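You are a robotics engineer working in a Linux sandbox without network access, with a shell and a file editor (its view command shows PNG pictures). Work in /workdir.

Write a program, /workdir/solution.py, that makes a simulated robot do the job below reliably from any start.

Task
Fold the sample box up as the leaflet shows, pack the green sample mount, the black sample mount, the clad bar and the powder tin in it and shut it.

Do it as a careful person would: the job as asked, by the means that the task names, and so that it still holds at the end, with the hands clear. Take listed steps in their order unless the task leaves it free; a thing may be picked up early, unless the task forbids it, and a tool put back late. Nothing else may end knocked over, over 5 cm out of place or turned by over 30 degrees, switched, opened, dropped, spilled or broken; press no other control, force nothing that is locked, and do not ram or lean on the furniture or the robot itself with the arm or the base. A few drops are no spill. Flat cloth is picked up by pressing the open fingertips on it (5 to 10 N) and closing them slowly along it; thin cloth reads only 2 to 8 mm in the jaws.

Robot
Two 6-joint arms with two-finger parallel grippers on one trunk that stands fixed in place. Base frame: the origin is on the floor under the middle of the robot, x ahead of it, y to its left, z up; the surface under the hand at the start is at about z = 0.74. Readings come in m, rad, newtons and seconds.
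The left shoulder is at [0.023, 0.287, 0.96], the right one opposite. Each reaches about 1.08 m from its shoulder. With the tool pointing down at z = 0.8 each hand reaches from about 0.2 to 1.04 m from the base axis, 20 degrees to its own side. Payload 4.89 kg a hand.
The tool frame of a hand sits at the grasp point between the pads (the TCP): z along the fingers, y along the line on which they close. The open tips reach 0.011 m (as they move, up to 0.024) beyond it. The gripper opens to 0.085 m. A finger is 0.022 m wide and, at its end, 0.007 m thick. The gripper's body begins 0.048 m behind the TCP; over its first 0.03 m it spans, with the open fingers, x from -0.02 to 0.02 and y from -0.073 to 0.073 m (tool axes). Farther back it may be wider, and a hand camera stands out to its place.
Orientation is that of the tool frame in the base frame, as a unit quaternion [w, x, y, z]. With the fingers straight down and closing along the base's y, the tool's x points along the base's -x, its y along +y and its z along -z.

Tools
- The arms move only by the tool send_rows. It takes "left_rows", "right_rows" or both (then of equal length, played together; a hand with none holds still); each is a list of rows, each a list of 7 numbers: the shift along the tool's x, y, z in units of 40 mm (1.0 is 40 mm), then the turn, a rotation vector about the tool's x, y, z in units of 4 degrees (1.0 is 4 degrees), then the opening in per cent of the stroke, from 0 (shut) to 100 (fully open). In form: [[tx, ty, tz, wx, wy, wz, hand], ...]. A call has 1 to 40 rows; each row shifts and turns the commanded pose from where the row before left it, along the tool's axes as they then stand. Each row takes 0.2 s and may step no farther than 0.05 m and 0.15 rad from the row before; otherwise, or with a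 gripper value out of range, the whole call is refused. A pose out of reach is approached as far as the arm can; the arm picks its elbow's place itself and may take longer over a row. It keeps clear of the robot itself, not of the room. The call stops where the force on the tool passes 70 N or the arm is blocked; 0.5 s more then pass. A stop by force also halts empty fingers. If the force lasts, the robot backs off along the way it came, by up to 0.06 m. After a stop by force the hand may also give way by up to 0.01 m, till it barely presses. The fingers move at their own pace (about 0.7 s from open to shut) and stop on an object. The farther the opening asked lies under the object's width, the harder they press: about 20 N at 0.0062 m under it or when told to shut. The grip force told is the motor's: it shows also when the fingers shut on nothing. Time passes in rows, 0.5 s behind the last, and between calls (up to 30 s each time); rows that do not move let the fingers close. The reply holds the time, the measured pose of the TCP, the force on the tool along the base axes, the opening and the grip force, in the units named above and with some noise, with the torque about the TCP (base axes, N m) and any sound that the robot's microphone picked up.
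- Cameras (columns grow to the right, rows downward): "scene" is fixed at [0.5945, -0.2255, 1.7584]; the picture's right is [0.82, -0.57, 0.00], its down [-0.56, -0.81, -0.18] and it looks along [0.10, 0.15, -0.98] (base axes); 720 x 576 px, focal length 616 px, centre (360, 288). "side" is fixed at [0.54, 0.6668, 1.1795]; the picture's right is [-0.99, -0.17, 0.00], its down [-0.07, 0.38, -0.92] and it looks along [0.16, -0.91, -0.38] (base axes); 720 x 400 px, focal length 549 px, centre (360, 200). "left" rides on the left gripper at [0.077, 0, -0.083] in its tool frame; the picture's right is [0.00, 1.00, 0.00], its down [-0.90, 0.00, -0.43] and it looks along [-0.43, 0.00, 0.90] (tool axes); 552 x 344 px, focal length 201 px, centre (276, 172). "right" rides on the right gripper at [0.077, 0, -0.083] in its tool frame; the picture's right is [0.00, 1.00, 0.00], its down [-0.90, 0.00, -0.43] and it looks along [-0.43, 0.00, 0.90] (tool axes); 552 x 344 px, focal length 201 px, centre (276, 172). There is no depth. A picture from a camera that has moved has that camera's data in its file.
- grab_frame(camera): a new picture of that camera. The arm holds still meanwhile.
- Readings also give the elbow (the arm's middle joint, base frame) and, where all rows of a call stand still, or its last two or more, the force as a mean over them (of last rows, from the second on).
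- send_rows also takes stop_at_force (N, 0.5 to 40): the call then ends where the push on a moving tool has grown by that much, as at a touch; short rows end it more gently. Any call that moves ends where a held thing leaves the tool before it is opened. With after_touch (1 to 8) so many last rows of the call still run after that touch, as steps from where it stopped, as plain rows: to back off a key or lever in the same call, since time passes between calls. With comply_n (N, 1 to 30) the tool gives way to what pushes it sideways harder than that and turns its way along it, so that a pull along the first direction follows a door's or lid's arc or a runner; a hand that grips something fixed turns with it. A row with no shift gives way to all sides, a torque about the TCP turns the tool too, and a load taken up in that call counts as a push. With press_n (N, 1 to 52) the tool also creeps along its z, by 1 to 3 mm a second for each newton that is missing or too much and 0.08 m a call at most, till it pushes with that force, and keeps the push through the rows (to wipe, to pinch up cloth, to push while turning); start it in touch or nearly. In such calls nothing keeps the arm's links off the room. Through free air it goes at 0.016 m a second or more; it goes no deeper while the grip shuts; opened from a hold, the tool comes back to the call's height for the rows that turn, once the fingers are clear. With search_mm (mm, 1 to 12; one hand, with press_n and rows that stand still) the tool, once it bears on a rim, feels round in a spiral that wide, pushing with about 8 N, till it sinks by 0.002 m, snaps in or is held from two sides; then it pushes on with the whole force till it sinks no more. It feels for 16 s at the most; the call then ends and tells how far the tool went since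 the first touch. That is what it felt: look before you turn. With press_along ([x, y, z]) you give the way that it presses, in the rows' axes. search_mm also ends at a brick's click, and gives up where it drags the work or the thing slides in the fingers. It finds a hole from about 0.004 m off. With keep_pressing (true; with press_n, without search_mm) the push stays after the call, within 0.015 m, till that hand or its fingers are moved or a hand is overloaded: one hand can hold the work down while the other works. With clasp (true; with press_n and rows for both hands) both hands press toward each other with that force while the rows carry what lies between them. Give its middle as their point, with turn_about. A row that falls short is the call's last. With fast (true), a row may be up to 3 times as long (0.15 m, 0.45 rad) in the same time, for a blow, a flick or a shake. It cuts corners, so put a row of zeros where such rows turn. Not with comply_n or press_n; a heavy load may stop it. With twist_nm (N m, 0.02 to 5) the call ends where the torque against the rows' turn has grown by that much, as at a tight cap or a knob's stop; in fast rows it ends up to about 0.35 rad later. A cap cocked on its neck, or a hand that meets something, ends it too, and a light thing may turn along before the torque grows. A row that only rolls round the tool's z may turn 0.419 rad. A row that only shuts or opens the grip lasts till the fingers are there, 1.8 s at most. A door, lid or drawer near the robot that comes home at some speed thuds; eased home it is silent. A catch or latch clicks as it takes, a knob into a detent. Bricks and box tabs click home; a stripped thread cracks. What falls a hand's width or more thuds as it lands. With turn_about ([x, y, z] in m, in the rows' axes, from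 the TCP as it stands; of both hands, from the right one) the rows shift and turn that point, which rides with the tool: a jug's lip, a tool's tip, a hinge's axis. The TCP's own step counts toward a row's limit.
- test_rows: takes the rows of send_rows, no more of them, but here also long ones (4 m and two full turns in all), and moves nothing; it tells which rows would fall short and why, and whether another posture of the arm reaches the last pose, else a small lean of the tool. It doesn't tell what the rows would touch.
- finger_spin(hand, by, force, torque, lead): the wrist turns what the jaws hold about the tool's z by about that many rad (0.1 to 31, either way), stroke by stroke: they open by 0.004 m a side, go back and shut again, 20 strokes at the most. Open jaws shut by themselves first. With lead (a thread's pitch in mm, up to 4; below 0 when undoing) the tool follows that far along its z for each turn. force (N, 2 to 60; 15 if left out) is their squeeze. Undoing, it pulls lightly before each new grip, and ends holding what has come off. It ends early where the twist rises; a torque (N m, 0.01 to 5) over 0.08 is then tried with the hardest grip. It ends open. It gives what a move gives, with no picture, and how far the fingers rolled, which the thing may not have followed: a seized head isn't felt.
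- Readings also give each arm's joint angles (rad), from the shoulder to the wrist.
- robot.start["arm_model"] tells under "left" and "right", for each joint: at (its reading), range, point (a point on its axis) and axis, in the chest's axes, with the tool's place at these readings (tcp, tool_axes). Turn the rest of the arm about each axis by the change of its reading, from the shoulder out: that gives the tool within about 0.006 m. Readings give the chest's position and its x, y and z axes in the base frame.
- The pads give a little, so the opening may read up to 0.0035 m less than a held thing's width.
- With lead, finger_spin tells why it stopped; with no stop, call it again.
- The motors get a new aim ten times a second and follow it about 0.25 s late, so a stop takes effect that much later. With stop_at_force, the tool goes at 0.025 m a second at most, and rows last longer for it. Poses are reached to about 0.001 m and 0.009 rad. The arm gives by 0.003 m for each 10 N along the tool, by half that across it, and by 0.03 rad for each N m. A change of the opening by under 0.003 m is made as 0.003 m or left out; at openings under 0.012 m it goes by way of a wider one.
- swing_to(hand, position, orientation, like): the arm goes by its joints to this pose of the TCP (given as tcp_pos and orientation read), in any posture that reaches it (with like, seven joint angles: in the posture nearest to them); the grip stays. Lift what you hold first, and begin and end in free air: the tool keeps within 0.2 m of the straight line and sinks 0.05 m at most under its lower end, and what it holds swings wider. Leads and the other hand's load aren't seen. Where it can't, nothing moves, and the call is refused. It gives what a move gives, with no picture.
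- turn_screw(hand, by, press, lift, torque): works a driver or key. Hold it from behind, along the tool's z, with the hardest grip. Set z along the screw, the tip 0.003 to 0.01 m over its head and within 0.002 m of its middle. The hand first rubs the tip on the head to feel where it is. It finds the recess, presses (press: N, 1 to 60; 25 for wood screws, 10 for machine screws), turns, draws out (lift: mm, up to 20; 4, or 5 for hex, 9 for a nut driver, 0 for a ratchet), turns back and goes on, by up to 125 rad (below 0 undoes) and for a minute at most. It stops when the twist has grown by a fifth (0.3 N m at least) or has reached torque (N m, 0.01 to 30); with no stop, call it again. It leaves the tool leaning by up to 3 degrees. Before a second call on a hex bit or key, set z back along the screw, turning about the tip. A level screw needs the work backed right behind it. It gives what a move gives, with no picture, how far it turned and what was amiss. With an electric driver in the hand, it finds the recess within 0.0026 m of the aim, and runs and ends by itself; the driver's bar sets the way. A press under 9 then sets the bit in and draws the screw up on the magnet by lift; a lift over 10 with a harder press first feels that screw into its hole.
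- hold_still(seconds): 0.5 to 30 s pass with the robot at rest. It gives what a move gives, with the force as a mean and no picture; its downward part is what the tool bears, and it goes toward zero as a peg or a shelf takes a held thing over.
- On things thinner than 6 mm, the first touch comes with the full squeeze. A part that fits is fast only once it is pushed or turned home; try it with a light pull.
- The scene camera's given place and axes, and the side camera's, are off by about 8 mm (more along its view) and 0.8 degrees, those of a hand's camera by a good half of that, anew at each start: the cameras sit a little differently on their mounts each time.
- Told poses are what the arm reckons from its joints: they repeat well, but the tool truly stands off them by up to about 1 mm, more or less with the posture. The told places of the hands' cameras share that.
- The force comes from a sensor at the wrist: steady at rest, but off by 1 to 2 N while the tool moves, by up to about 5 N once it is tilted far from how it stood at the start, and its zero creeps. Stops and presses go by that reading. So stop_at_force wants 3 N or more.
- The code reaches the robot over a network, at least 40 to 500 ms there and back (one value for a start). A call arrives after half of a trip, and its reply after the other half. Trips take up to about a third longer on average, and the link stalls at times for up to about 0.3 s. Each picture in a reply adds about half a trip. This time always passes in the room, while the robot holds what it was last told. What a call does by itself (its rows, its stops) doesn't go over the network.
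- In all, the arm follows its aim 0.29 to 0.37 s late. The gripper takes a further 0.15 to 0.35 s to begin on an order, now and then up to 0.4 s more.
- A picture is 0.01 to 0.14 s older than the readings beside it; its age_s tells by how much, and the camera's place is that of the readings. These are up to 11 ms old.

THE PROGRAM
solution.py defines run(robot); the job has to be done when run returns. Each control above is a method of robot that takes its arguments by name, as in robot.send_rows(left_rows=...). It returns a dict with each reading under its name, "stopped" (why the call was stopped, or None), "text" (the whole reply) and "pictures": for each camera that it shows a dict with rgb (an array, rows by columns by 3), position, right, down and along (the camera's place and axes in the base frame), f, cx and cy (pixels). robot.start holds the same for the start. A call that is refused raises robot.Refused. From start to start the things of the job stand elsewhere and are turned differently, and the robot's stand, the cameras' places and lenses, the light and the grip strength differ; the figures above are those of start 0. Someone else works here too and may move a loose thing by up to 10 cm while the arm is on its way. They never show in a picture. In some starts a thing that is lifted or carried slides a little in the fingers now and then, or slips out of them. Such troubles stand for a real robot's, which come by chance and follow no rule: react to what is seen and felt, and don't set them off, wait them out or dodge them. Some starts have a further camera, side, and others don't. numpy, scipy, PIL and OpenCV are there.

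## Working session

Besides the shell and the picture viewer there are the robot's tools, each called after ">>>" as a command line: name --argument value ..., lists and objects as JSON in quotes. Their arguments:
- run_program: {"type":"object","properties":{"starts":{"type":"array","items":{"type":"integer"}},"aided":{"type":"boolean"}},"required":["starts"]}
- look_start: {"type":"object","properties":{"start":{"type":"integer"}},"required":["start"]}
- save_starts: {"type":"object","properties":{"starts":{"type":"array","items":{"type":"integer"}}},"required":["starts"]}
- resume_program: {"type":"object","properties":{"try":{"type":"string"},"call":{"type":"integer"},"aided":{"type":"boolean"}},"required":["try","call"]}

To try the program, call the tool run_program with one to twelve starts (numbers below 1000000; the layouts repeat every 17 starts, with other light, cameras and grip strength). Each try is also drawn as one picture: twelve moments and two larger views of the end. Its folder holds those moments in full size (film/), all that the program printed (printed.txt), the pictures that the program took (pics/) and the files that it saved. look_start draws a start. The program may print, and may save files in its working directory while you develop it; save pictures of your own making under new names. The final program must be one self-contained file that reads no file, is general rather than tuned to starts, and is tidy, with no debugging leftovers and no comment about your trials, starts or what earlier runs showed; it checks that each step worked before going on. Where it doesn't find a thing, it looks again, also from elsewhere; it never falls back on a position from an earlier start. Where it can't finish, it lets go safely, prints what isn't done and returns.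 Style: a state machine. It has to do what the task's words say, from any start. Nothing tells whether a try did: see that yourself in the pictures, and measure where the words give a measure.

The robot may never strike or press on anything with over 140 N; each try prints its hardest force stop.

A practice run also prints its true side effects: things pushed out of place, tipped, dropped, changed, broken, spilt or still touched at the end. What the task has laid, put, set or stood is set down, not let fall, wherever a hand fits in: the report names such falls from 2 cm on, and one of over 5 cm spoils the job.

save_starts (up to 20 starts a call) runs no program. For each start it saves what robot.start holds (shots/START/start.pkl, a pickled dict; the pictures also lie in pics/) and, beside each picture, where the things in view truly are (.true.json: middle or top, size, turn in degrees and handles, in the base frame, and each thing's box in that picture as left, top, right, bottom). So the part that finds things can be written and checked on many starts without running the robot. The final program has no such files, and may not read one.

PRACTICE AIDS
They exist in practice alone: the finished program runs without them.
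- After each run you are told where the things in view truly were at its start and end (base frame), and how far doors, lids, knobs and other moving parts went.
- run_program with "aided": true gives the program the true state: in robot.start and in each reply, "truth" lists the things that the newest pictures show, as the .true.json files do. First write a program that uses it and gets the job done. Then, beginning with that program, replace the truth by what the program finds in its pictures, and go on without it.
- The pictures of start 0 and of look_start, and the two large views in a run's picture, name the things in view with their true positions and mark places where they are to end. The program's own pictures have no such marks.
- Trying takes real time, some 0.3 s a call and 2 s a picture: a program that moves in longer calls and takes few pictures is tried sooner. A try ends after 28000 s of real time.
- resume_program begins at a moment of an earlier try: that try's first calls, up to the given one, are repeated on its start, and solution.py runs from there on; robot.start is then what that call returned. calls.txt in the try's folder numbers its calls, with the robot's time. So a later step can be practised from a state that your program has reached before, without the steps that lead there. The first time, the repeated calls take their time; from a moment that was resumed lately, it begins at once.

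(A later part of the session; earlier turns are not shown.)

View /workdir/pics/m.png

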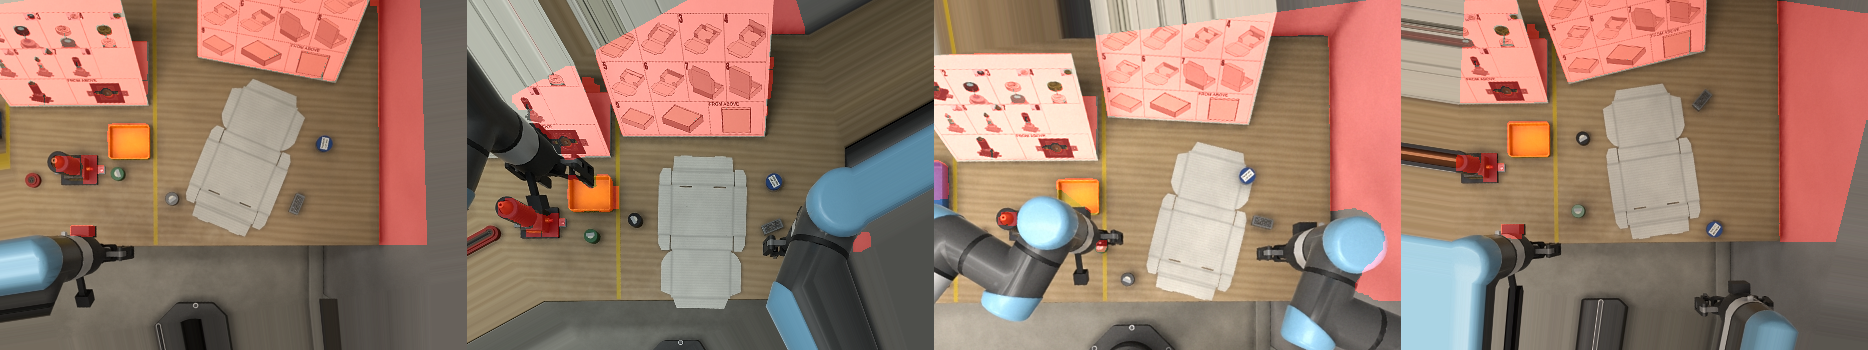

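```bash
cd /workdir && ls && ls dev src && wc -l src/* && cat src/10_head* src/20_box*
```

```text
dev
pics
runs
shots
solution.py
src
start0
truth_summary.py
dev:
base0.py
build.py
dry.py
hook.py
kin.py
lib.py
mk.sh
mont.py
rect.py
sub.py
t1.py
t2.py
t3.py
t4.py
t5.py
t6.py
t7.py
t8.py
t9.py
util.py
v.py

src:
10_head.py
20_box.py
30_vision.py
40_robot.py
45_plans.py
50_job.py
   86 src/10_head.py
   98 src/20_box.py
  418 src/30_vision.py
  240 src/40_robot.py
  108 src/45_plans.py
  644 src/50_job.py
 1594 total
"""Folds the sample box, packs the two mounts, the clad bar and the powder tin, and shuts it.

Lengths are in mm and angles in degrees. "Table" coordinates are those of the robot's base, with
z = 0 on the table top. "Box" coordinates have their origin under the middle of the box's floor,
x toward the lid and y to the left of that.
"""
from collections import Counter, namedtuple
from functools import cached_property

import cv2
import numpy as np
from scipy.spatial.transform import Rotation

TABLE_TOP = np.array([0.0, 0.0, 740.0])
X, Y, Z = np.eye(3)


# ---------------------------------------------------------------- geometry

def vec(*values):
    return np.array(values, float)


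def unit(v):
    return np.asarray(v, float) / np.linalg.norm(v, axis=-1, keepdims=True)


def sin(angle):
    return np.sin(np.radians(angle))


def cos(angle):
    return np.cos(np.radians(angle))


def wrap(angle):
    return (angle + 180.0) % 360.0 - 180.0


def ramp(values, low, high):
    return np.clip((values - low) / (high - low), 0, 1)


def heading(angle):
    return vec(cos(angle), sin(angle), 0)


def bearing(v):
    return float(np.degrees(np.arctan2(v[1], v[0])))


def turn(axis, angle):
    x, y, z = unit(axis)
    k = np.array([[0, -z, y], [z, 0, -x], [-y, x, 0]])
    return np.eye(3) + sin(angle) * k + (1 - cos(angle)) * k @ k


def from_base(point):
    return np.asarray(point, float) * 1000.0 - TABLE_TOP


def inside(outline, points):
    """Which of the points lie within the polygon."""
    x, y = points[..., 0, None], points[..., 1, None]
    (x0, y0), (x1, y1) = outline[:, :2].T, np.roll(outline[:, :2], -1, 0).T
    crossing = ((y0 > y) != (y1 > y)) & (x < x0 + (y - y0) * (x1 - x0) / (y1 - y0 + 1e-9))
    return crossing.sum(-1) % 2 == 1


class Place(namedtuple("Place", "x y yaw")):
    """Where something stands on the table."""

    @property
    def origin(self):
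        return vec(self.x, self.y, 0)

    @property
    def axes(self):
        return turn(Z, self.yaw)

    def to_table(self, points):
        return np.asarray(points, float) @ self.axes.T + self.origin

    def from_table(self, points):
        return (np.asarray(points, float) - self.origin) @ self.axes


# ---------------------------------------------------------------- the box

CARD = 3.0
Panel = namedtuple("Panel", "parent hinge way outline")


def mirrored(half):
    return half + [(x, -y) for x, y in reversed(half)]


def box_panels():
    """The panels of the flat blank, each with its hinge and the way it runs from there."""
    table = {
        "floor": (None, (0, 0), (1, 0), mirrored([(-77.5, 92.5), (77.5, 92.5)])),
        "front wall": ("floor", (-76.5, 0), (-1, 0), mirrored([(-116.5, 93), (-75.5, 93)])),
        "wall top": ("front wall", (-115.5, 0), (-1, 0), mirrored([(-123.5, 89), (-114.5, 89)])),
        "inner wall": ("wall top", (-122.5, 0), (-1, 0), mirrored(
            [(-159.5, 33), (-162.5, 35), (-162.5, 66), (-159.5, 68), (-159.5, 86.5), (-121.5, 89)])),
        "back wall": ("floor", (76.5, 0), (1, 0), mirrored([(75.5, 92), (116.5, 92)])),
        "lid": ("back wall", (115.5, 0), (1, 0), mirrored([(114.5, 88), (259.7, 88)])),
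        "flap": ("lid", (258.5, 0), (1, 0), mirrored([(257.5, 84.6), (290.3, 69.5)])),
    }
    wing = [(120.5, 86), (127.7, 99.7), (139.8, 110.2), (155.5, 118.3), (241, 118.3), (253.6, 86)]
    for side, s in (("left", 1), ("right", -1)):
        table[side + " side"] = ("floor", (0, 91.5 * s), (0, s), [
            (-74, 90.5 * s), (-74, 131 * s), (74, 131 * s), (74, 90.5 * s)])
        table[side + " wing"] = ("lid", (195, 87 * s), (0, s), [(x, y * s) for x, y in wing])
        for end, e, length in (("front", -1, 50.5), ("back", 1, 47.3)):
            ear = [(72, 95), (72, 129), (73 + 0.6 * length, 129), (73 + length, 119), (73 + length, 95)]
            table[f"{side} {end} ear"] = (
                side + " side", (73 * e, 110 * s), (e, 0), [(x * e, y * s) for x, y in ear])
    return {name: Panel(parent, vec(*hinge, CARD / 2), vec(*way, 0),
                        np.array([(x, y, CARD / 2) for x, y in outline]))
            for name, (parent, hinge, way, outline) in table.items()}


PANELS = box_panels()
SLOTS = [np.array([(-72, 32 * s), (-72, 69 * s), (-67.5, 69 * s), (-67.5, 32 * s)]) for s in (1, -1)]
FLAT = dict.fromkeys(PANELS, 0.0)


def panel_frames(place, folds):
    """For each panel the rotation and shift that take it from the flat blank to the table."""
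    frames = {"floor": (place.axes, place.origin)}
    for name, panel in PANELS.items():
        if panel.parent:
            axes, shift = frames[panel.parent]
            fold = turn(np.cross(panel.way, Z), folds[name])
            frames[name] = (axes @ fold, shift + axes @ (panel.hinge - fold @ panel.hinge))
    return frames


def on_blank(points):
    return np.any([inside(panel.outline, points) for panel in PANELS.values()], 0)


def rim_points(spacing=4.0):
    """Points along the rims of the panels: panel, point, way along, way out, and if it is a cut."""
    rims = [(name, panel.outline[:, :2], 1) for name, panel in PANELS.items()]
    rims += [("floor", slot, -1) for slot in SLOTS]
    found = []
    for name, outline, sense in rims:
        for a, b in zip(outline, np.roll(outline, -1, 0)):
            length = np.linalg.norm(b - a)
            along = vec(*(b - a) / length, 0)
            out = np.cross(along, Z)
            if inside(outline, (a + b) / 2 + 0.3 * out[:2]) == (sense > 0):
                out = -out
            for s in np.arange(3.0 + (length - 6) % spacing / 2, length - 2.9, spacing):
                found.append((name, vec(*a, CARD / 2) + along * s, along, out, sense < 0))
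    names, points, along, out, slot = map(np.array, zip(*found))
    return names, points, along, out, slot | ~on_blank(points + 0.3 * out)


RIM_PANEL, RIM_POINT, RIM_ALONG, RIM_OUT, RIM_CUT = rim_points()
RIM_INDEX = np.array([list(PANELS).index(name) for name in RIM_PANEL])


def folded_rims(place, folds):
    """The rim points on the table, and the axes of the panel that each belongs to."""
    frames = panel_frames(place, folds)
    axes = np.array([frames[name][0] for name in PANELS])[RIM_INDEX]
    shifts = np.array([frames[name][1] for name in PANELS])[RIM_INDEX]
    return np.einsum("nij,nj->ni", axes, RIM_POINT) + shifts, axes


def hidden_by_box(place, folds, eye, points):
    """Which of the points the card hides from the eye."""
    hidden = np.zeros(len(points), bool)
    for name, (axes, shift) in panel_frames(place, folds).items():
        a, b = (eye - shift) @ axes, (points - shift) @ axes
        face = CARD if a[2] > CARD / 2 else 0.0
        s = (face - a[2]) / (b[:, 2] - a[2] + 1e-9)
        near = (s > 0) & (s < 1)
        hidden[near] |= inside(PANELS[name].outline, a + s[near, None] * (b[near] - a))
    return hidden
```

```bash
cd /workdir && cat src/30_vision*
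```

```text
# ---------------------------------------------------------------- pictures

class View:
    """A picture with its camera. `error` is how the camera sits off its told place and axes."""

    def __init__(self, camera, picture, error, blockers=()):
        self.camera = camera
        self.rgb = np.asarray(picture["rgb"], np.float32)
        self.focal = picture["f"]
        self.centre = vec(picture["cx"], picture["cy"]) - 0.5
        self.told_eye = from_base(picture["position"])
        self.told_axes = Rotation.from_matrix(
            np.stack([picture["right"], picture["down"], picture["along"]], 1)).as_matrix()
        self.correct(error)
        self.covered = self.cover(blockers)
        self.wood = self.wood_colour()
        self.white = (self.rgb / self.wood @ vec(-0.5, -0.5, 1)).astype(np.float32)

    def wood_colour(self):
        colours = cv2.GaussianBlur(self.rgb, (0, 0), 1.0)[::3, ::3].reshape(-1, 3) + 1
        red, green, blue = colours.T
        warmth = np.log(red / blue)
        likely = (warmth > 0.15) & (warmth < 1.3) & (green > 0.6 * red) & (green < 1.1 * red) & (red > 50)
        if likely.sum() < 100:
            return vec(170, 130, 90)
        return np.median(colours[likely & (warmth > np.percentile(warmth[likely], 90) - 0.2)], 0)

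    def cover(self, balls):
        """1 where one of the robot's balls is in the picture."""
        rows, columns = np.mgrid[:self.rgb.shape[0]:4, :self.rgb.shape[1]:4] + 1.5
        rays = unit(self.rays(np.stack([columns, rows], -1)))
        covered = np.zeros(rows.shape, np.float32)
        for *middle, radius in balls:
            offset = middle - self.eye
            if offset @ offset > radius ** 2:
                covered[rays @ offset > np.sqrt(offset @ offset - radius ** 2)] = 1
        return cv2.resize(covered, self.rgb.shape[1::-1])

    def rays(self, pixels):
        flat = (pixels - self.centre) / self.focal
        return np.concatenate([flat, np.ones_like(flat[..., :1])], -1) @ self.axes.T

    def correct(self, error):
        self.eye = self.told_eye + self.told_axes @ error[:3]
        self.axes = self.told_axes @ Rotation.from_rotvec(np.radians(error[3:6])).as_matrix()

    def pixels(self, points):
        local = (points - self.eye) @ self.axes
        return self.centre + self.focal * local[..., :2] / np.maximum(local[..., 2:], 1.0)

    def shows(self, points, margin=3):
        """Which points lie in the picture and are not behind the robot."""
        pixels = self.pixels(points)
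        seen = ((pixels > margin) & (pixels < vec(*self.rgb.shape[1::-1]) - 1 - margin)).all(-1)
        return seen & (self.sample(self.covered, pixels) < 0.5)

    @staticmethod
    def sample(image, pixels):
        count = pixels.size // 2
        grid = np.zeros((count // 1024 + 1, 1024, 2), np.float32)
        grid.reshape(-1, 2)[:count] = pixels.reshape(-1, 2)
        values = cv2.remap(image, grid, None, cv2.INTER_LINEAR, borderMode=cv2.BORDER_REPLICATE)
        return values.reshape(-1, *image.shape[2:])[:count].reshape(pixels.shape[:-1] + image.shape[2:])

    def at(self, image, points):
        return self.sample(image, self.pixels(points))

    @cached_property
    def colours(self):
        """How much each pixel is of each colour, from 0 to 1, judged against the wood."""
        soft = cv2.GaussianBlur(self.rgb, (0, 0), 0.7)
        red, green, blue = np.log((soft + 3) / (self.wood + 3)).astype(np.float32).transpose(2, 0, 1)
        cool = ramp(blue - red, 0.1, 0.3)
        dark = 1 - ramp(np.exp(green), 0.36, 0.54)
        found = {"blue": ramp(blue - red, 0.55, 0.8) * ramp(blue - green, 0.32, 0.46),
                 "green": ramp(2 * green - red - blue, -0.03, 0.06) * ramp(green - red, 0.17, 0.25),
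                 "yellow": ramp(green - blue, 0.25, 0.45) * ramp(red - blue, 0.25, 0.45)}
        found["grey"] = np.maximum(cool, dark) * (1 - found["blue"]) * (1 - found["green"])
        found["wood"] = (1 - ramp(np.abs(blue - red), 0.15, 0.35)) * (1 - found["green"]) * (1 - dark)
        found["light"] = np.exp(green)
        return found

    def drops(self, image, pixels, normals, offsets):
        """How steeply the image falls at these offsets along the normals."""
        along = normals[:, ::-1] * (1, -1)
        line = pixels[:, None] + normals[:, None] * offsets[None, :, None]
        return sum(self.sample(image, line - 0.9 * normals[:, None] + s * along[:, None])
                   - self.sample(image, line + 0.9 * normals[:, None] + s * along[:, None])
                   for s in (-1.2, 0, 1.2)) / 3


Edges = namedtuple("Edges", "view index face pixel normal expected")


def rims_in_view(view, place, folds, panels=None):
    """The rim points at which this view shows white card end: index, face, pixel, normal."""
    points, axes = folded_rims(place, folds)
    index = np.arange(len(points)) if panels is None else np.flatnonzero(np.isin(RIM_PANEL, panels))
    points, axes = points[index], axes[index]
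    sight = view.eye - points
    distance = np.linalg.norm(sight, axis=1)
    facing = np.einsum("ni,ni->n", axes[:, :, 2], sight) / distance
    face = np.sign(facing) * CARD / 2
    points = points + axes[:, :, 2] * face[:, None]
    along = np.einsum("nij,nj->ni", axes, RIM_ALONG[index])
    out = np.einsum("nij,nj->ni", axes, RIM_OUT[index])
    pixels = view.pixels(points)
    normals = unit(view.pixels(points + along) - pixels + 1e-9)[:, ::-1] * (1, -1)
    normals *= np.sign(np.einsum("ni,ni->n", normals, view.pixels(points + out) - pixels))[:, None]
    beyond = view.eye + view.rays(pixels + 2.5 * normals) * 3000.0
    cut_width = CARD * np.einsum("ni,ni->n", out, sight) / distance ** 2 * view.focal
    slot = (RIM_PANEL[index] == "floor") & RIM_CUT[index]
    clear = (RIM_CUT[index] & (cut_width > 1.6)) | (slot & (distance < 1.5 * view.focal)) \
        | ~hidden_by_box(place, folds, view.eye, beyond)
    keep = clear & (np.abs(facing) > 0.12) & view.shows(points) \
        & ~hidden_by_box(place, folds, view.eye, points + 2 * unit(sight))
    return index[keep], face[keep], pixels[keep], normals[keep]


def nearest_drops(view, image, pixels, normals, reach, least):
    """Where along each normal the image falls most, and whether it falls enough."""
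    offsets = np.arange(-reach - 0.5, reach + 0.6, 0.5)
    drop = view.drops(image, pixels, normals, offsets)
    best = 1 + np.argmax((drop * (1 - 0.4 * (offsets / reach) ** 2))[:, 1:-1], 1)
    a, b, c = (drop[np.arange(len(best)), best + k] for k in (-1, 0, 1))
    shift = offsets[best] + 0.25 * np.clip((c - a) / np.maximum(2 * b - a - c, 1e-6), -2, 2)
    return pixels + normals * shift[:, None], b > least


def find_edges(view, place, folds, reach):
    index, face, pixels, normals = rims_in_view(view, place, folds)
    if not len(index):
        return Edges(view, index, face, pixels, normals, 0)
    found, good = nearest_drops(view, view.white, pixels, normals, reach, 0.1)
    return Edges(view, index[good], face[good], found[good], normals[good], len(index))


def edge_misses(edges, place, folds):
    """By how many pixels the modelled rims miss the edges found."""
    points, axes = folded_rims(place, folds)
    return np.concatenate([
        np.einsum("ni,ni->n", e.normal, e.pixel - e.view.pixels(
            points[e.index] + axes[e.index, :, 2] * e.face[:, None])) for e in edges])


def settle(misses, values, prior, spread, scale, robust=True):
    """Robust least squares under a Gaussian prior: the values, and how well each is known."""
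    for _ in range(4):
        base = misses(values)
        slopes = np.stack([(misses(values + 0.02 * e) - base) / 0.02 for e in np.eye(len(values))], 1)
        weights = 1 / (1 + robust * (base / scale) ** 2) ** 2 / scale ** 2
        normal = (slopes.T * weights) @ slopes + np.diag(1 / spread ** 2)
        values = values - np.linalg.solve(
            normal, (slopes.T * weights) @ base + (values - prior) / spread ** 2)
    return values, np.sqrt(np.diag(np.linalg.inv(normal)))


Fit = namedtuple("Fit", "place folds match doubt")


def fit_box(views, place, folds, loose=(), reaches=(8, 4, 2.5)):
    """Fits the box's place and its loose folds to the views. `match` is the share of rim found."""
    def unpack(values):
        return Place(*values[:3]), {**folds, **dict(zip(loose, values[3:]))}

    values = prior = vec(*place, *[folds[name] for name in loose])
    spread = vec(30, 30, 10, *[4.0] * len(loose))
    for reach in reaches:
        edges = [find_edges(view, *unpack(values), reach) for view in views]
        values, doubt = settle(lambda v: edge_misses(edges, *unpack(v)), values, prior, spread,
                               reach / 3)
    hits = np.abs(edge_misses(edges, *unpack(values))) < 1.0
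    return Fit(*unpack(values), hits.sum() / max(60, sum(e.expected for e in edges)), doubt[:3].max())


def calibrate(views, places):
    """From views of the flat blank: its place, how each camera sits off, and the worst match.

    The blank is first found in each view by itself. The cameras' errors are then what makes
    these findings agree, given that the arms tell their poses a little off, too.
    """
    cameras = sorted({view.camera for view in views})
    spreads = {camera: vec(8, 8, 16, 0.8, 0.8, 0.8) if camera == "scene" else vec(3, 3, 5, 0.5, 0.5, 0.5)
               for camera in cameras}
    seen_from, matches = [], []
    for view, place in zip(views, places):
        def misses(error):
            view.correct(error)
            return edge_misses([edges], place, FLAT)

        error = np.zeros(6)
        for reach in (12, 8, 5, 2.5):
            view.correct(error)
            edges = find_edges(view, place, FLAT, reach)
            error, _ = settle(misses, error, np.zeros(6), 3 * spreads[view.camera], reach / 3)
        matches.append((np.abs(misses(error)) < 1.0).sum() / max(60, edges.expected))
        seen_from.append((place.from_table(view.eye), place.axes.T @ view.axes))

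    def disagreement(values):
        out = []
        for view, (eye, axes) in zip(views, seen_from):
            view.correct(values[3:].reshape(-1, 6)[cameras.index(view.camera)])
            box = Place(*values[:3])
            tilt = view.axes @ (box.axes @ axes).T
            shift = box.origin - view.eye + tilt @ box.axes @ eye
            out += [shift / 0.6, np.degrees(Rotation.from_matrix(tilt).as_rotvec()) / 0.2]
        return np.concatenate(out)

    prior = vec(*places[0], *np.zeros(6 * len(cameras)))
    spread = np.concatenate([(30, 30, 10)] + [spreads[camera] for camera in cameras])
    values, _ = settle(disagreement, prior, prior, spread, 1.0, robust=False)
    sound = min(matches) > 0.6 and np.abs(disagreement(values)).max() < 4 \
        and np.abs((values - prior) / spread).max() < 4.5
    return Place(*values[:3]), dict(zip(cameras, values[3:].reshape(-1, 6))), sound


def table_grid(step, z, x=(250, 1300), y=(-800, 500)):
    xs, ys = np.arange(*x, step, dtype=float), np.arange(*y, step, dtype=float)
    return np.stack(np.broadcast_arrays(xs[:, None], ys[None], z), -1)


def folded_outlines(place, folds):
    return [PANELS[name].outline @ axes.T + shift
            for name, (axes, shift) in panel_frames(place, folds).items()]


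def fill(shape, outlines):
    mask = np.zeros(shape, np.uint8)
    for outline in outlines:
        cv2.fillPoly(mask, [np.round(outline * 8).astype(np.int32)], 1, shift=3)
    return mask


def search_box(view, folds, near=None, within=150, yaws=None):
    """Looks for the box's white shape on the table, all over or near a known place."""
    step, half = 4.0, 330.0
    if near is None:
        grid = table_grid(step, CARD, (300 - half, 1100 + half), (-650 - half, 350 + half))
    else:
        grid = table_grid(step, CARD, *[(c - within - half, c + within + half) for c in near[:2]])
    white = (2 * view.at(view.colours["grey"] * ramp(view.colours["light"], 0.5, 0.8), grid) - 1) \
        * view.shows(grid)
    best, found = 0.3, None
    for yaw in np.arange(0, 360, 3.0) if yaws is None else yaws:
        place = Place(*(near or (0, 0))[:2], yaw)
        outlines = [view.eye + (o - view.eye) * ((view.eye[2] - CARD) / (view.eye[2] - o[:, 2:]))
                    for o in folded_outlines(place, folds)]
        shape = fill((int(2 * half / step),) * 2, [((o - place.origin + half) / step)[:, 1::-1] for o in outlines])
        ring = np.ones((7, 7), np.uint8)
        inner, outer = shape - cv2.erode(shape, ring), cv2.dilate(shape, ring) - shape
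        pattern = inner / inner.sum() / 3 + shape / shape.sum() / 6 - outer / outer.sum() / 2
        scores = cv2.matchTemplate(white.astype(np.float32), pattern.astype(np.float32), cv2.TM_CCORR)
        if scores.max() > best:
            best = scores.max()
            x, y, _ = grid[np.unravel_index(scores.argmax(), scores.shape)] + half
            found = Place(x, y, wrap(yaw))
    return found


def scan_fold(views, place, folds, name, angles):
    """The angle of one fold at which the modelled rims meet the most edges and miss the fewest."""
    def score(angle):
        total = 0.0
        for view in views:
            _, _, pixels, normals = rims_in_view(view, place, {**folds, name: angle})
            if len(pixels):
                found, good = nearest_drops(view, view.white, pixels, normals, 2.5, 0.1)
                total += (good * (1 - ramp(np.linalg.norm(found - pixels, axis=1), 0.7, 2.7)) - 0.5).sum()
        return total - 0.02 * abs(angle - folds[name])

    return float(max(angles, key=score))


# ---------------------------------------------------------------- the table

class Area:
    """A part of the table top, which tells how far points are from it."""

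    STEP = 3.0
    GRID = table_grid(STEP, 0, (250, 1300), (-900, 500))

    def __init__(self, mask):
        self.distances = self.STEP * cv2.distanceTransform(1 - mask.astype(np.uint8), cv2.DIST_L2, 5)

    @classmethod
    def within(cls, outlines):
        return cls(fill(cls.GRID.shape[:2], [((o - cls.GRID[0, 0]) / cls.STEP)[:, 1::-1] for o in outlines]))

    def distance(self, points):
        return View.sample(self.distances, ((points - self.GRID[0, 0]) / self.STEP)[..., 1::-1])


def opened(mask, width):
    return cv2.morphologyEx(mask.astype(np.uint8), cv2.MORPH_OPEN, np.ones((width, width), np.uint8)) > 0


Table = namedtuple("Table", "front wall line")


def find_table(view, box):
    """How far the wood reaches to the front and to the wall, and the yellow line left of the box."""
    grid = Area.GRID
    seen = view.shows(grid)
    wood = opened((view.at(view.colours["wood"], grid) > 0.5) & seen, 9)
    rows, columns = np.flatnonzero(wood.sum(1) > 25), np.flatnonzero(wood.sum(0) > 25)
    if not len(rows) or not len(columns):
        return None
    yellow = (view.at(view.colours["yellow"], grid) > 0.5) & seen & (grid[..., 1] > box.y)
    line = np.flatnonzero(yellow[rows[0]:rows[0] + 130].sum(0) > 20)
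    return Table(grid[rows[0], 0, 0], grid[0, columns[0], 1], grid[0, line[0], 1] if len(line) else np.inf)


def find_clutter(view, table, box, folds, items):
    """Where things that are no part of the job stand, or hide the table."""
    grid = Area.GRID
    ours = [view.pixels(o) for o in folded_outlines(box, folds)]
    ours += [cv2.convexHull(view.pixels(item_points(name, place, 4)).astype(np.float32))[:, 0]
             for name, place in items.items()]
    ours = cv2.dilate(fill(view.rgb.shape[:2], ours), np.ones((5, 5), np.uint8)).astype(np.float32)
    bare = view.at(view.colours["wood"] + ours, grid) > 0.5
    return Area(opened(~bare & view.shows(grid) & (grid[..., 0] > table.front), 8))


# ---------------------------------------------------------------- the things to pack

Item = namedtuple("Item", "length width height mirror colour bright_middle slot")
ITEMS = {
    "green sample mount": Item(40, 40, 20, 0, "green", True, (-24, 34)),
    "black sample mount": Item(40, 40, 20, 0, "grey", True, (30, 34)),
    "clad bar": Item(60, 28, 18, 0, "grey", False, (32, -33)),
    "powder tin": Item(47, 47, 24, 16, "blue", True, (-23, -33)),
}


def item_rim(item, yaw):
    """Points round the item's footprint, about its middle, and the outward normals there."""
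    if item.length == item.width:
        normals = np.array([heading(angle) for angle in range(0, 360, 15)])
        return normals * item.width / 2, normals
    rim = [(s * X * item.length / 2 + t * Y * item.width, s * X)
           for s in (1, -1) for t in np.linspace(-0.35, 0.35, 5)]
    rim += [(s * Y * item.width / 2 + t * X * item.length, s * Y)
            for s in (1, -1) for t in np.linspace(-0.42, 0.42, 8)]
    return np.array(rim).transpose(1, 0, 2) @ turn(Z, yaw).T


def item_points(name, place, margin=0.0):
    """Points on the side of an item, at its foot, half way up and at its top."""
    rim, normals = item_rim(ITEMS[name], place.yaw)
    return np.vstack([place.origin + rim + margin * normals + Z * ITEMS[name].height * t for t in (0, 0.5, 1)])


class ItemFinder:
    """Finds the items in a view by their colours and outlines."""

    LEAST_SCORE = 0.4

    def __init__(self, view, box, folds):
        self.view, colours = view, view.colours
        card = fill(view.rgb.shape[:2], [view.pixels(o) for o in folded_outlines(box, folds)])
        lit = colours["light"][(card > 0) & (view.covered < 0.5)]
        self.lit = np.percentile(lit, 60) if len(lit) > 500 else 1.5
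        dark = 1 - ramp(colours["light"] / self.lit, 0.62, 0.8)
        self.on_card = cv2.dilate(card, np.ones((5, 5), np.uint8)) > 0
        self.shades = {**colours, "grey": colours["grey"] * np.where(self.on_card, dark, 1).astype(np.float32)}
        self.thing = np.clip(self.shades["grey"] + colours["green"] + colours["blue"], 0, 1)

    def scores(self, item, middles, yaw):
        """How well the item would fit the picture at each of these places."""
        view = self.view
        rim, normals = item_rim(item, yaw)
        top = middles[:, None] + rim + Z * item.height
        facing = np.einsum("mnk,nk->mn", view.eye - top, normals) > 0
        edge = top - Z * (item.height - item.mirror) * facing[..., None]
        own = view.at(self.shades[item.colour], top - 3.5 * normals).mean(1)
        seen = view.shows(edge)
        contrast = sum(view.at(self.thing, edge - gap * normals) - view.at(self.thing, edge + gap * normals)
                       for gap in (2, 4.5)) * seen / 2
        middle = view.at(self.shades["light"], middles[:, None] + rim[::4] / 5 + Z * item.height).mean(1)
        bright = ramp(middle / self.lit, 0.6, 0.8)
        return np.minimum(own / 0.6, 1) * contrast.sum(1) / np.maximum(seen.sum(1), 0.75 * len(rim)) \
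            * (0.6 + 0.4 * bright if item.bright_middle else 1 - 0.3 * bright)

    def best(self, item, middles, yaws):
        scores = np.array([self.scores(item, middles, yaw) for yaw in yaws])
        i, j = np.unravel_index(scores.argmax(), scores.shape)
        return middles[j], yaws[i], scores[i, j]

    def locate(self, name, spots):
        """The best place for the item near any of the spots, and its score."""
        item = ITEMS[name]
        is_round = item.length == item.width
        middle, yaw, score = self.best(item, spots, [0] if is_round else np.arange(0, 180, 15.0))
        for step in (1.5, 0.5):
            nearby = table_grid(step, 0, *[(c - 3 * step, c + 3.5 * step) for c in middle[:2]])
            middle, yaw, score = self.best(item, nearby.reshape(-1, 3),
                                           [0] if is_round else yaw + 2 * step * np.arange(-3, 4))
        return Place(middle[0], middle[1], yaw), score

    def find(self, x, y):
        """The items in this part of the table, no two of them in one spot."""
        view, spots = self.view, table_grid(4, 0, x, y).reshape(-1, 3)
        ring = np.array([heading(angle) for angle in range(0, 360, 45)])
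        spots = spots[view.shows(spots + 20 * Z)]
        spots = spots[view.at(self.thing, spots[:, None] + 15 * ring + 20 * Z).mean(1) > 0.35]
        spots = spots[view.at(self.thing, spots[:, None] + 50 * ring + 10 * Z).mean(1) < 0.6]
        found = {}
        while len(spots) and len(found) < len(ITEMS):
            located = {name: self.locate(name, spots) for name in ITEMS if name not in found}
            located = {name: fit for name, fit in located.items() if fit[1] > self.LEAST_SCORE}
            if not located:
                break
            name = max(located, key=lambda n: located[n][1] + (ITEMS[n].colour != "grey"))
            found[name] = located[name][0]
            self.last_scores = {**getattr(self, "last_scores", {}), name: located[name][1]}
            spots = spots[np.linalg.norm(spots - found[name].origin, axis=1) > 26]
        return found
```

```bash
cd /workdir && cat src/40_robot* src/45_plans*
```

```text
# ---------------------------------------------------------------- the robot

HANDS = ("left", "right")
OTHER = {"left": "right", "right": "left"}
SIDE = {"left": 1, "right": -1}
STROKE = 85.3
CAMERA_EDGE, BACK_EDGE = (11, 0, 0), (-11, 0, 0)
Pose = namedtuple("Pose", "point axes opening step", defaults=(0.0, 40.0))
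TABLE = Place(0, 0, 0)


class Trouble(Exception):
    """A step did not go as it should."""


def tip_length(opening):
    """How far the fingertips reach beyond the TCP."""
    return float(np.sqrt(57.5 ** 2 - (opening / 2 - 5.7) ** 2) - 33)


def down(camera, lean=0.0, toward=None):
    """Tool axes with the fingers down, the camera on this heading and the wrist leaning."""
    x = heading(camera)
    return turn(np.cross(Z, heading(camera if toward is None else toward)), lean) \
        @ np.stack([x, np.cross(-Z, x), -Z], 1)


def tip_pose(place, point, axes, opening=0.0, edge=(0, 0, 0)):
    """The pose that brings the fingertips (or one edge of them) to a point, in a place's axes."""
    axes = place.axes @ axes
    return Pose(place.to_table(point) - axes @ (vec(*edge) + Z * tip_length(opening)), axes, opening)


def raised(pose, by):
    return pose._replace(point=pose.point + Z * by)


def slow(step, *poses):
    return [pose._replace(step=step) for pose in poses]


def gripper_balls(pose):
    """Balls (x, y, z, radius) that roughly fill the gripper and its camera."""
    tip, half = tip_length(pose.opening), pose.opening / 2
    balls = [(77, 0, -90, 24), (0, 0, -85, 36), (0, 0, -115, 40), (0, 0, -155, 40)]
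    for s in (1, -1):
        balls += [(x, s * (half + 3.5), tip - z, 6.5) for x in (5, -5) for z in (6, 15)]
        balls += [(0, s * (half + 5), tip - 28, 13)]
        balls += [(0, s * ((half + 11) * (1 - t) + (46 + half / 5) * t), (tip - 44) * (1 - t) - 62 * t, 18)
                  for t in (0, 0.33, 0.67, 1)]
    balls = np.array(balls)
    return np.c_[pose.point + balls[:, :3] @ pose.axes.T, balls[:, 3]]


class Arm:
    """The kinematics of one arm, to tell what it reaches and where its links then are."""

    JOINTS = [0, 1, 3, 4, 5, 6]

    def __init__(self, start, hand):
        model = start["arm_model"][hand]
        chest = from_base(start["chest position"])
        self.zero, self.limits, points, self.ways = (
            np.array(model[key])[self.JOINTS] for key in ("at", "range", "point", "axis"))
        self.points = chest + 1000 * points
        self.tool = Pose(chest + 1000 * np.array(model["tcp"]),
                         Rotation.from_matrix(np.array(model["tool_axes"]).T).as_matrix())

    def chain(self, angles):
        """The tool's place and axes at these joint angles, and each joint's place and axis."""
        axes, shift, points, ways = np.eye(3), np.zeros(3), [], []
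        for point, way, angle in zip(self.points, self.ways, np.degrees(angles - self.zero)):
            points.append(axes @ point + shift)
            ways.append(axes @ way)
            joint = turn(ways[-1], angle)
            axes, shift = joint @ axes, joint @ (shift - points[-1]) + points[-1]
        return axes @ self.tool.point + shift, axes @ self.tool.axes, np.array(points), np.array(ways)

    def solve(self, pose):
        """Joint angles for the pose with the elbow well bent, or None."""
        angles = self.zero
        for _ in range(30):
            point, axes, points, ways = self.chain(angles)
            miss = np.r_[pose.point - point, 300 * Rotation.from_matrix(pose.axes @ axes.T).as_rotvec()]
            if np.abs(miss).max() < 0.5:
                return angles if angles[2] > 0.3 else None
            slopes = np.vstack([np.cross(ways, point - points).T, 300 * ways.T])
            change = slopes.T @ np.linalg.solve(slopes @ slopes.T + 10 * np.eye(6), miss)
            angles = np.clip(angles + change / max(1, np.abs(change).max() / 0.4),
                             self.limits[:, 0] + 0.1, self.limits[:, 1] - 0.1)
        return None

    def within_reach(self, pose):
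        """The pose, drawn back toward the shoulder as far as it takes to reach it."""
        back = unit((self.points[0] - pose.point) * (1, 1, 0))
        drawn = (pose._replace(point=pose.point + back * by) for by in range(0, 160, 20))
        return next((near for near in drawn if self.solve(near) is not None), pose)

    def balls(self, angles):
        """Balls that roughly fill the links."""
        point, axes, joints, _ = self.chain(angles)
        across, wrist = unit(joints[1] - joints[0]), point - 242 * axes[:, 2]
        links = [(joints[1], joints[2] + 131 * across, 58), (joints[2] + 131 * across, joints[2], 58),
                 (joints[2], joints[3], 44), (joints[3] - 15 * across, joints[4], 42),
                 (joints[4] + 30 * unit(joints[4] - wrist), wrist, 42),
                 (wrist - 25 * axes[:, 2], point - 170 * axes[:, 2], 42)]
        return np.array([(*(a + (b - a) * t), radius) for a, b, radius in links
                         for t in np.linspace(0, 1, int(np.linalg.norm(b - a) / 35) + 2)])


class Hands:
    """Moves the two hands through poses given in table coordinates."""

    GIVE = vec(0.2, 0.2, 0.4)  # mm per newton along the tool's axes

    def __init__(self, robot):
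        self.robot = robot
        self.reply = robot.start
        self.arms = {hand: Arm(robot.start, hand) for hand in HANDS}
        self.aim = {hand: self.measured(hand) for hand in HANDS}
        self.heard = ""

    def measured(self, hand):
        w, *xyz = self.reply[hand + "_orientation"]
        return Pose(from_base(self.reply[hand + "_tcp_pos"]), Rotation.from_quat([*xyz, w]).as_matrix(),
                    min(self.opening(hand), STROKE))

    def opening(self, hand):
        return max(0.0, 1000 * self.reply[hand + "_opening"])

    def force(self, hand):
        return np.array(self.reply[hand + "_contact_force"])

    def tip(self, hand, edge=(0, 0, 0)):
        pose = self.measured(hand)
        return pose.point + pose.axes @ (vec(*edge) + Z * tip_length(pose.opening))

    def balls(self, hand):
        angles = np.array(self.reply[hand + "_joint angles"])[Arm.JOINTS]
        return np.vstack([self.arms[hand].balls(angles), gripper_balls(self.measured(hand))])

    def take_aim(self, hand, loaded=True):
        """Reckons the arm's aim anew from where the tool is and what pushes it."""
        point, axes, *_ = self.measured(hand)
        if loaded:
            point = point - axes @ (self.GIVE * (axes.T @ self.force(hand)))
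        self.aim[hand] = Pose(point, axes, self.aim[hand].opening)

    def picture(self, camera):
        return self.robot.grab_frame(camera=camera)["pictures"][camera]

    def wait(self, seconds):
        self.reply = self.robot.hold_still(seconds=seconds)

    def row_poses(self, ways):
        """Cuts the ways into rows; hands that move together keep step from pose to pose."""
        now, rows = {hand: self.aim[hand] for hand in ways}, []
        for k in range(max(map(len, ways.values()))):
            goal = {hand: way[min(k, len(way) - 1)] for hand, way in ways.items()}
            twist = {h: Rotation.from_matrix(now[h].axes.T @ goal[h].axes).as_rotvec() for h in ways}
            count = int(np.ceil(max(max(np.linalg.norm(goal[h].point - now[h].point) / goal[h].step,
                                        np.linalg.norm(twist[h]) / 0.13, 1) for h in ways) - 1e-6))
            for t in np.arange(1, count + 1) / count:
                rows.append({h: Pose(now[h].point + t * (goal[h].point - now[h].point),
                                     now[h].axes @ Rotation.from_rotvec(t * twist[h]).as_matrix(),
                                     now[h].opening + t * (goal[h].opening - now[h].opening))
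                             for h in ways})
            now = goal
        return rows

    def row(self, hand, pose):
        last, self.aim[hand] = self.aim[hand], pose
        twist = Rotation.from_matrix(last.axes.T @ pose.axes).as_rotvec()
        return [*map(float, last.axes.T @ (pose.point - last.point) / 40),
                *map(float, np.degrees(twist) / 4), float(np.clip(100 * pose.opening / STROKE, 0, 100))]

    def move_both(self, ways, **options):
        """Plays the ways. Tells "touch" or "loss" (of a held thing) if that ended the move."""
        rows = self.row_poses(ways)
        for first in range(0, len(rows), 40):
            self.reply = self.robot.send_rows(**options, **{
                hand + "_rows": [self.row(hand, row[hand]) for row in rows[first:first + 40]]
                for hand in ways})
            self.heard += "".join(line for line in self.reply["text"].split("\n") if "heard" in line)
            stop = self.reply["stopped"]
            meant = {hand: self.aim[hand].point for hand in ways}
            if stop or "press_n" in options:
                for hand in ways:
                    self.take_aim(hand)
            if stop and "left the tool" in stop:
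                return "loss"
            if stop and "changed" in stop and "stop_at_force" in options:
                return "touch"
            if stop:
                raise Trouble(stop)
            for hand in ways:
                if "press_n" not in options and np.linalg.norm(self.measured(hand).point - meant[hand]) > 35:
                    self.take_aim(hand)
                    raise Trouble(f"the {hand} hand fell short")
        return None

    def move(self, hand, *poses, **options):
        return self.move_both({hand: poses}, **options)

    def insist(self, ways):
        """Moves on where the card only slid along open fingers."""
        for _ in range(4):
            if self.move_both(ways) is None:
                return

    def shift(self, hand, by, step=40.0, **options):
        pose = self.aim[hand]
        return self.move(hand, pose._replace(point=pose.point + by, step=step), **options)

    def feel(self, hand, by, force=4.0):
        """Moves gently until something is touched; tells whether it was."""
        return self.shift(hand, by, 3.0, stop_at_force=force) == "touch"

    def grip(self, hand, opening, rows=4):
        self.insist({hand: [self.aim[hand]._replace(opening=opening)] * rows})

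    def press(self, hand, force, shift=(0, 0, 0)):
        """Presses straight down, and keeps pressing until the hand is moved."""
        pose = self.aim[hand]
        self.move(hand, *[pose._replace(point=pose.point + shift)] * 6, press_n=force, keep_pressing=True,
                  press_along=[float(v) for v in pose.axes.T @ -Z])

    def travel_way(self, hand, goal, height):
        """Up, across with the fingertips at least this high, and down to the goal."""
        start, end = (self.arms[hand].within_reach(raised(pose, max(0, height + 6 - gripper_balls(pose)[4:, 2].min())))
                      for pose in (self.aim[hand]._replace(step=40.0), goal._replace(step=40.0)))
        middle = Pose((start.point + end.point) / 2, down(180), end.opening)
        if Rotation.from_matrix(start.axes.T @ end.axes).magnitude() > 2.0:
            return [start, middle, end, goal]
        return [start, end, end, goal]

    def travel(self, height, **goals):
        self.move_both({hand: self.travel_way(hand, goal, height) for hand, goal in goals.items()})


# ---------------------------------------------------------------- planning

PIVOT = vec(30, 0, 0)
WORK_SPACE = np.array([(-200, -165, 0), (325, -165, 0), (325, 165, 0), (-200, 165, 0)], float)
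CARRY_HEIGHT = 48.0
Grasp = namedtuple("Grasp", "hand width camera lean")


def stations(table):
    """Where the box is worked on: with its front over the table's edge, and with its lid in reach."""
    x, y = np.clip(600, table.front + 100, table.front + 125), min(-150, table.line - 170)
    return Place(x, y, 5), Place(min(x, 600), y, 5)


def between(start, end, count):
    """Places that take the blank from one place to another, turning it about its pivot."""
    a, b = start.to_table(PIVOT), end.to_table(PIVOT)
    return [about_pivot(a + t * (b - a), start.yaw + t * wrap(end.yaw - start.yaw))
            for t in np.arange(1, count + 1) / count]


def about_pivot(point, yaw):
    return Place(*(point - turn(Z, yaw) @ PIVOT)[:2], wrap(yaw))


def strokes(start, goal):
    """The places between strokes. A wide turn is made on the spot, with the lid going round the right."""
    twist = (goal.yaw - start.yaw + 150) % 360 - 150
    if abs(twist) <= 45:
        return [goal]
    spot, count = goal.to_table(PIVOT) - 25 * Y, int(np.ceil(abs(twist) / 55))
    there = int(np.linalg.norm(start.to_table(PIVOT) - spot) < 20)
    return [about_pivot(spot, start.yaw + twist * k / count) for k in range(there, count)] + [goal]


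def room_needed(box, folds, goals, works):
    """The part of the table that the blank sweeps on its way and that the fingers need round it."""
    places = [box]
    for goal in goals:
        places += between(places[-1], goal, 12)
    return Area.within([outline for place in places for outline in folded_outlines(place, folds)]
                       + [place.to_table(WORK_SPACE) for place in works])


def carried(pose, start, end):
    """The pose, moved along with something that goes from one place to another."""
    return pose._replace(point=end.to_table(start.from_table(pose.point)),
                         axes=end.axes @ start.axes.T @ pose.axes)


def grasp_pose(grasp, place, lift=0.0, spread=0.0):
    """The hand at an item, the lowest edge of its fingertips just over the item's foot."""
    axes = down(grasp.camera, grasp.lean)
    pose = tip_pose(place, Z * (3.5 + 11 * abs(sin(grasp.lean)) + lift), axes, grasp.width)
    return pose._replace(opening=min(grasp.width + spread, STROKE))


def grasps(name, leans):
    """Ways to take an item; the camera's heading counts from the item's own."""
    item = ITEMS[name]
    if item.length == item.width:
        ways = [(item.width, camera) for camera in range(0, 360, 15)]
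    else:
        ways = [(item.width, 0), (item.width, 180), (item.length, 90), (item.length, 270)]
    return [Grasp(hand, width, camera, lean) for hand in HANDS for width, camera in ways for lean in leans]


class Surroundings:
    """What a hand has to keep clear of while it moves one item."""

    def __init__(self, arms, table, clutter, box, folds, others):
        self.arms, self.table, self.clutter = arms, table, clutter
        rims = folded_rims(box, folds)[0]
        self.points = np.vstack([rims[rims[:, 2] > 5], [(0, 0, -500)]]
                                + [item_points(name, place) for name, place in others.items()])

    def hand_room(self, pose):
        """The gripper's least distance from anything. Clutter, its height unknown, counts less higher up."""
        balls = gripper_balls(pose)
        middles, radii = balls[:, :3], balls[:, 3]
        things = np.linalg.norm(middles[:, None] - self.points, axis=2).min(1)
        clutter = self.clutter.distance(middles) + 0.6 * np.maximum(middles[:, 2] - radii - 25, 0)
        return (np.minimum(things, clutter) - radii).min()

    def arm_fits(self, hand, pose):
        """Whether the arm reaches the pose without winding up its wrist or nearing the wall."""
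        angles = self.arms[hand].solve(pose) if abs(wrap(bearing(pose.axes[:, 0]))) > 55 else None
        if angles is None:
            return False
        balls = np.vstack([self.arms[hand].balls(angles), gripper_balls(pose)])
        return (balls[:, 1] - balls[:, 3]).min() > self.table.wall + 15

    def choose(self, options, least=1.0):
        """Of (choice, hand, poses, cost), the roomiest and cheapest choice that the arm can do."""
        rooms = [min(self.hand_room(pose) for pose in poses) for _, _, poses, _ in options]
        for k in np.argsort([cost - min(room, 20) for (*_, cost), room in zip(options, rooms)]):
            choice, hand, poses, _ = options[k]
            if rooms[k] > least and all(self.arm_fits(hand, pose) for pose in poses):
                return choice
        return None


def grasp_cost(grasp, place, box):
    """Upright grasps across the narrow way, by the hand on that side, come first."""
    across = SIDE[grasp.hand] * (place.y - box.y) < -60
    return abs(grasp.lean) / 4 + grasp.width / 10 + 25 * across \
        + abs(wrap(place.yaw + grasp.camera - 180)) / 40
```

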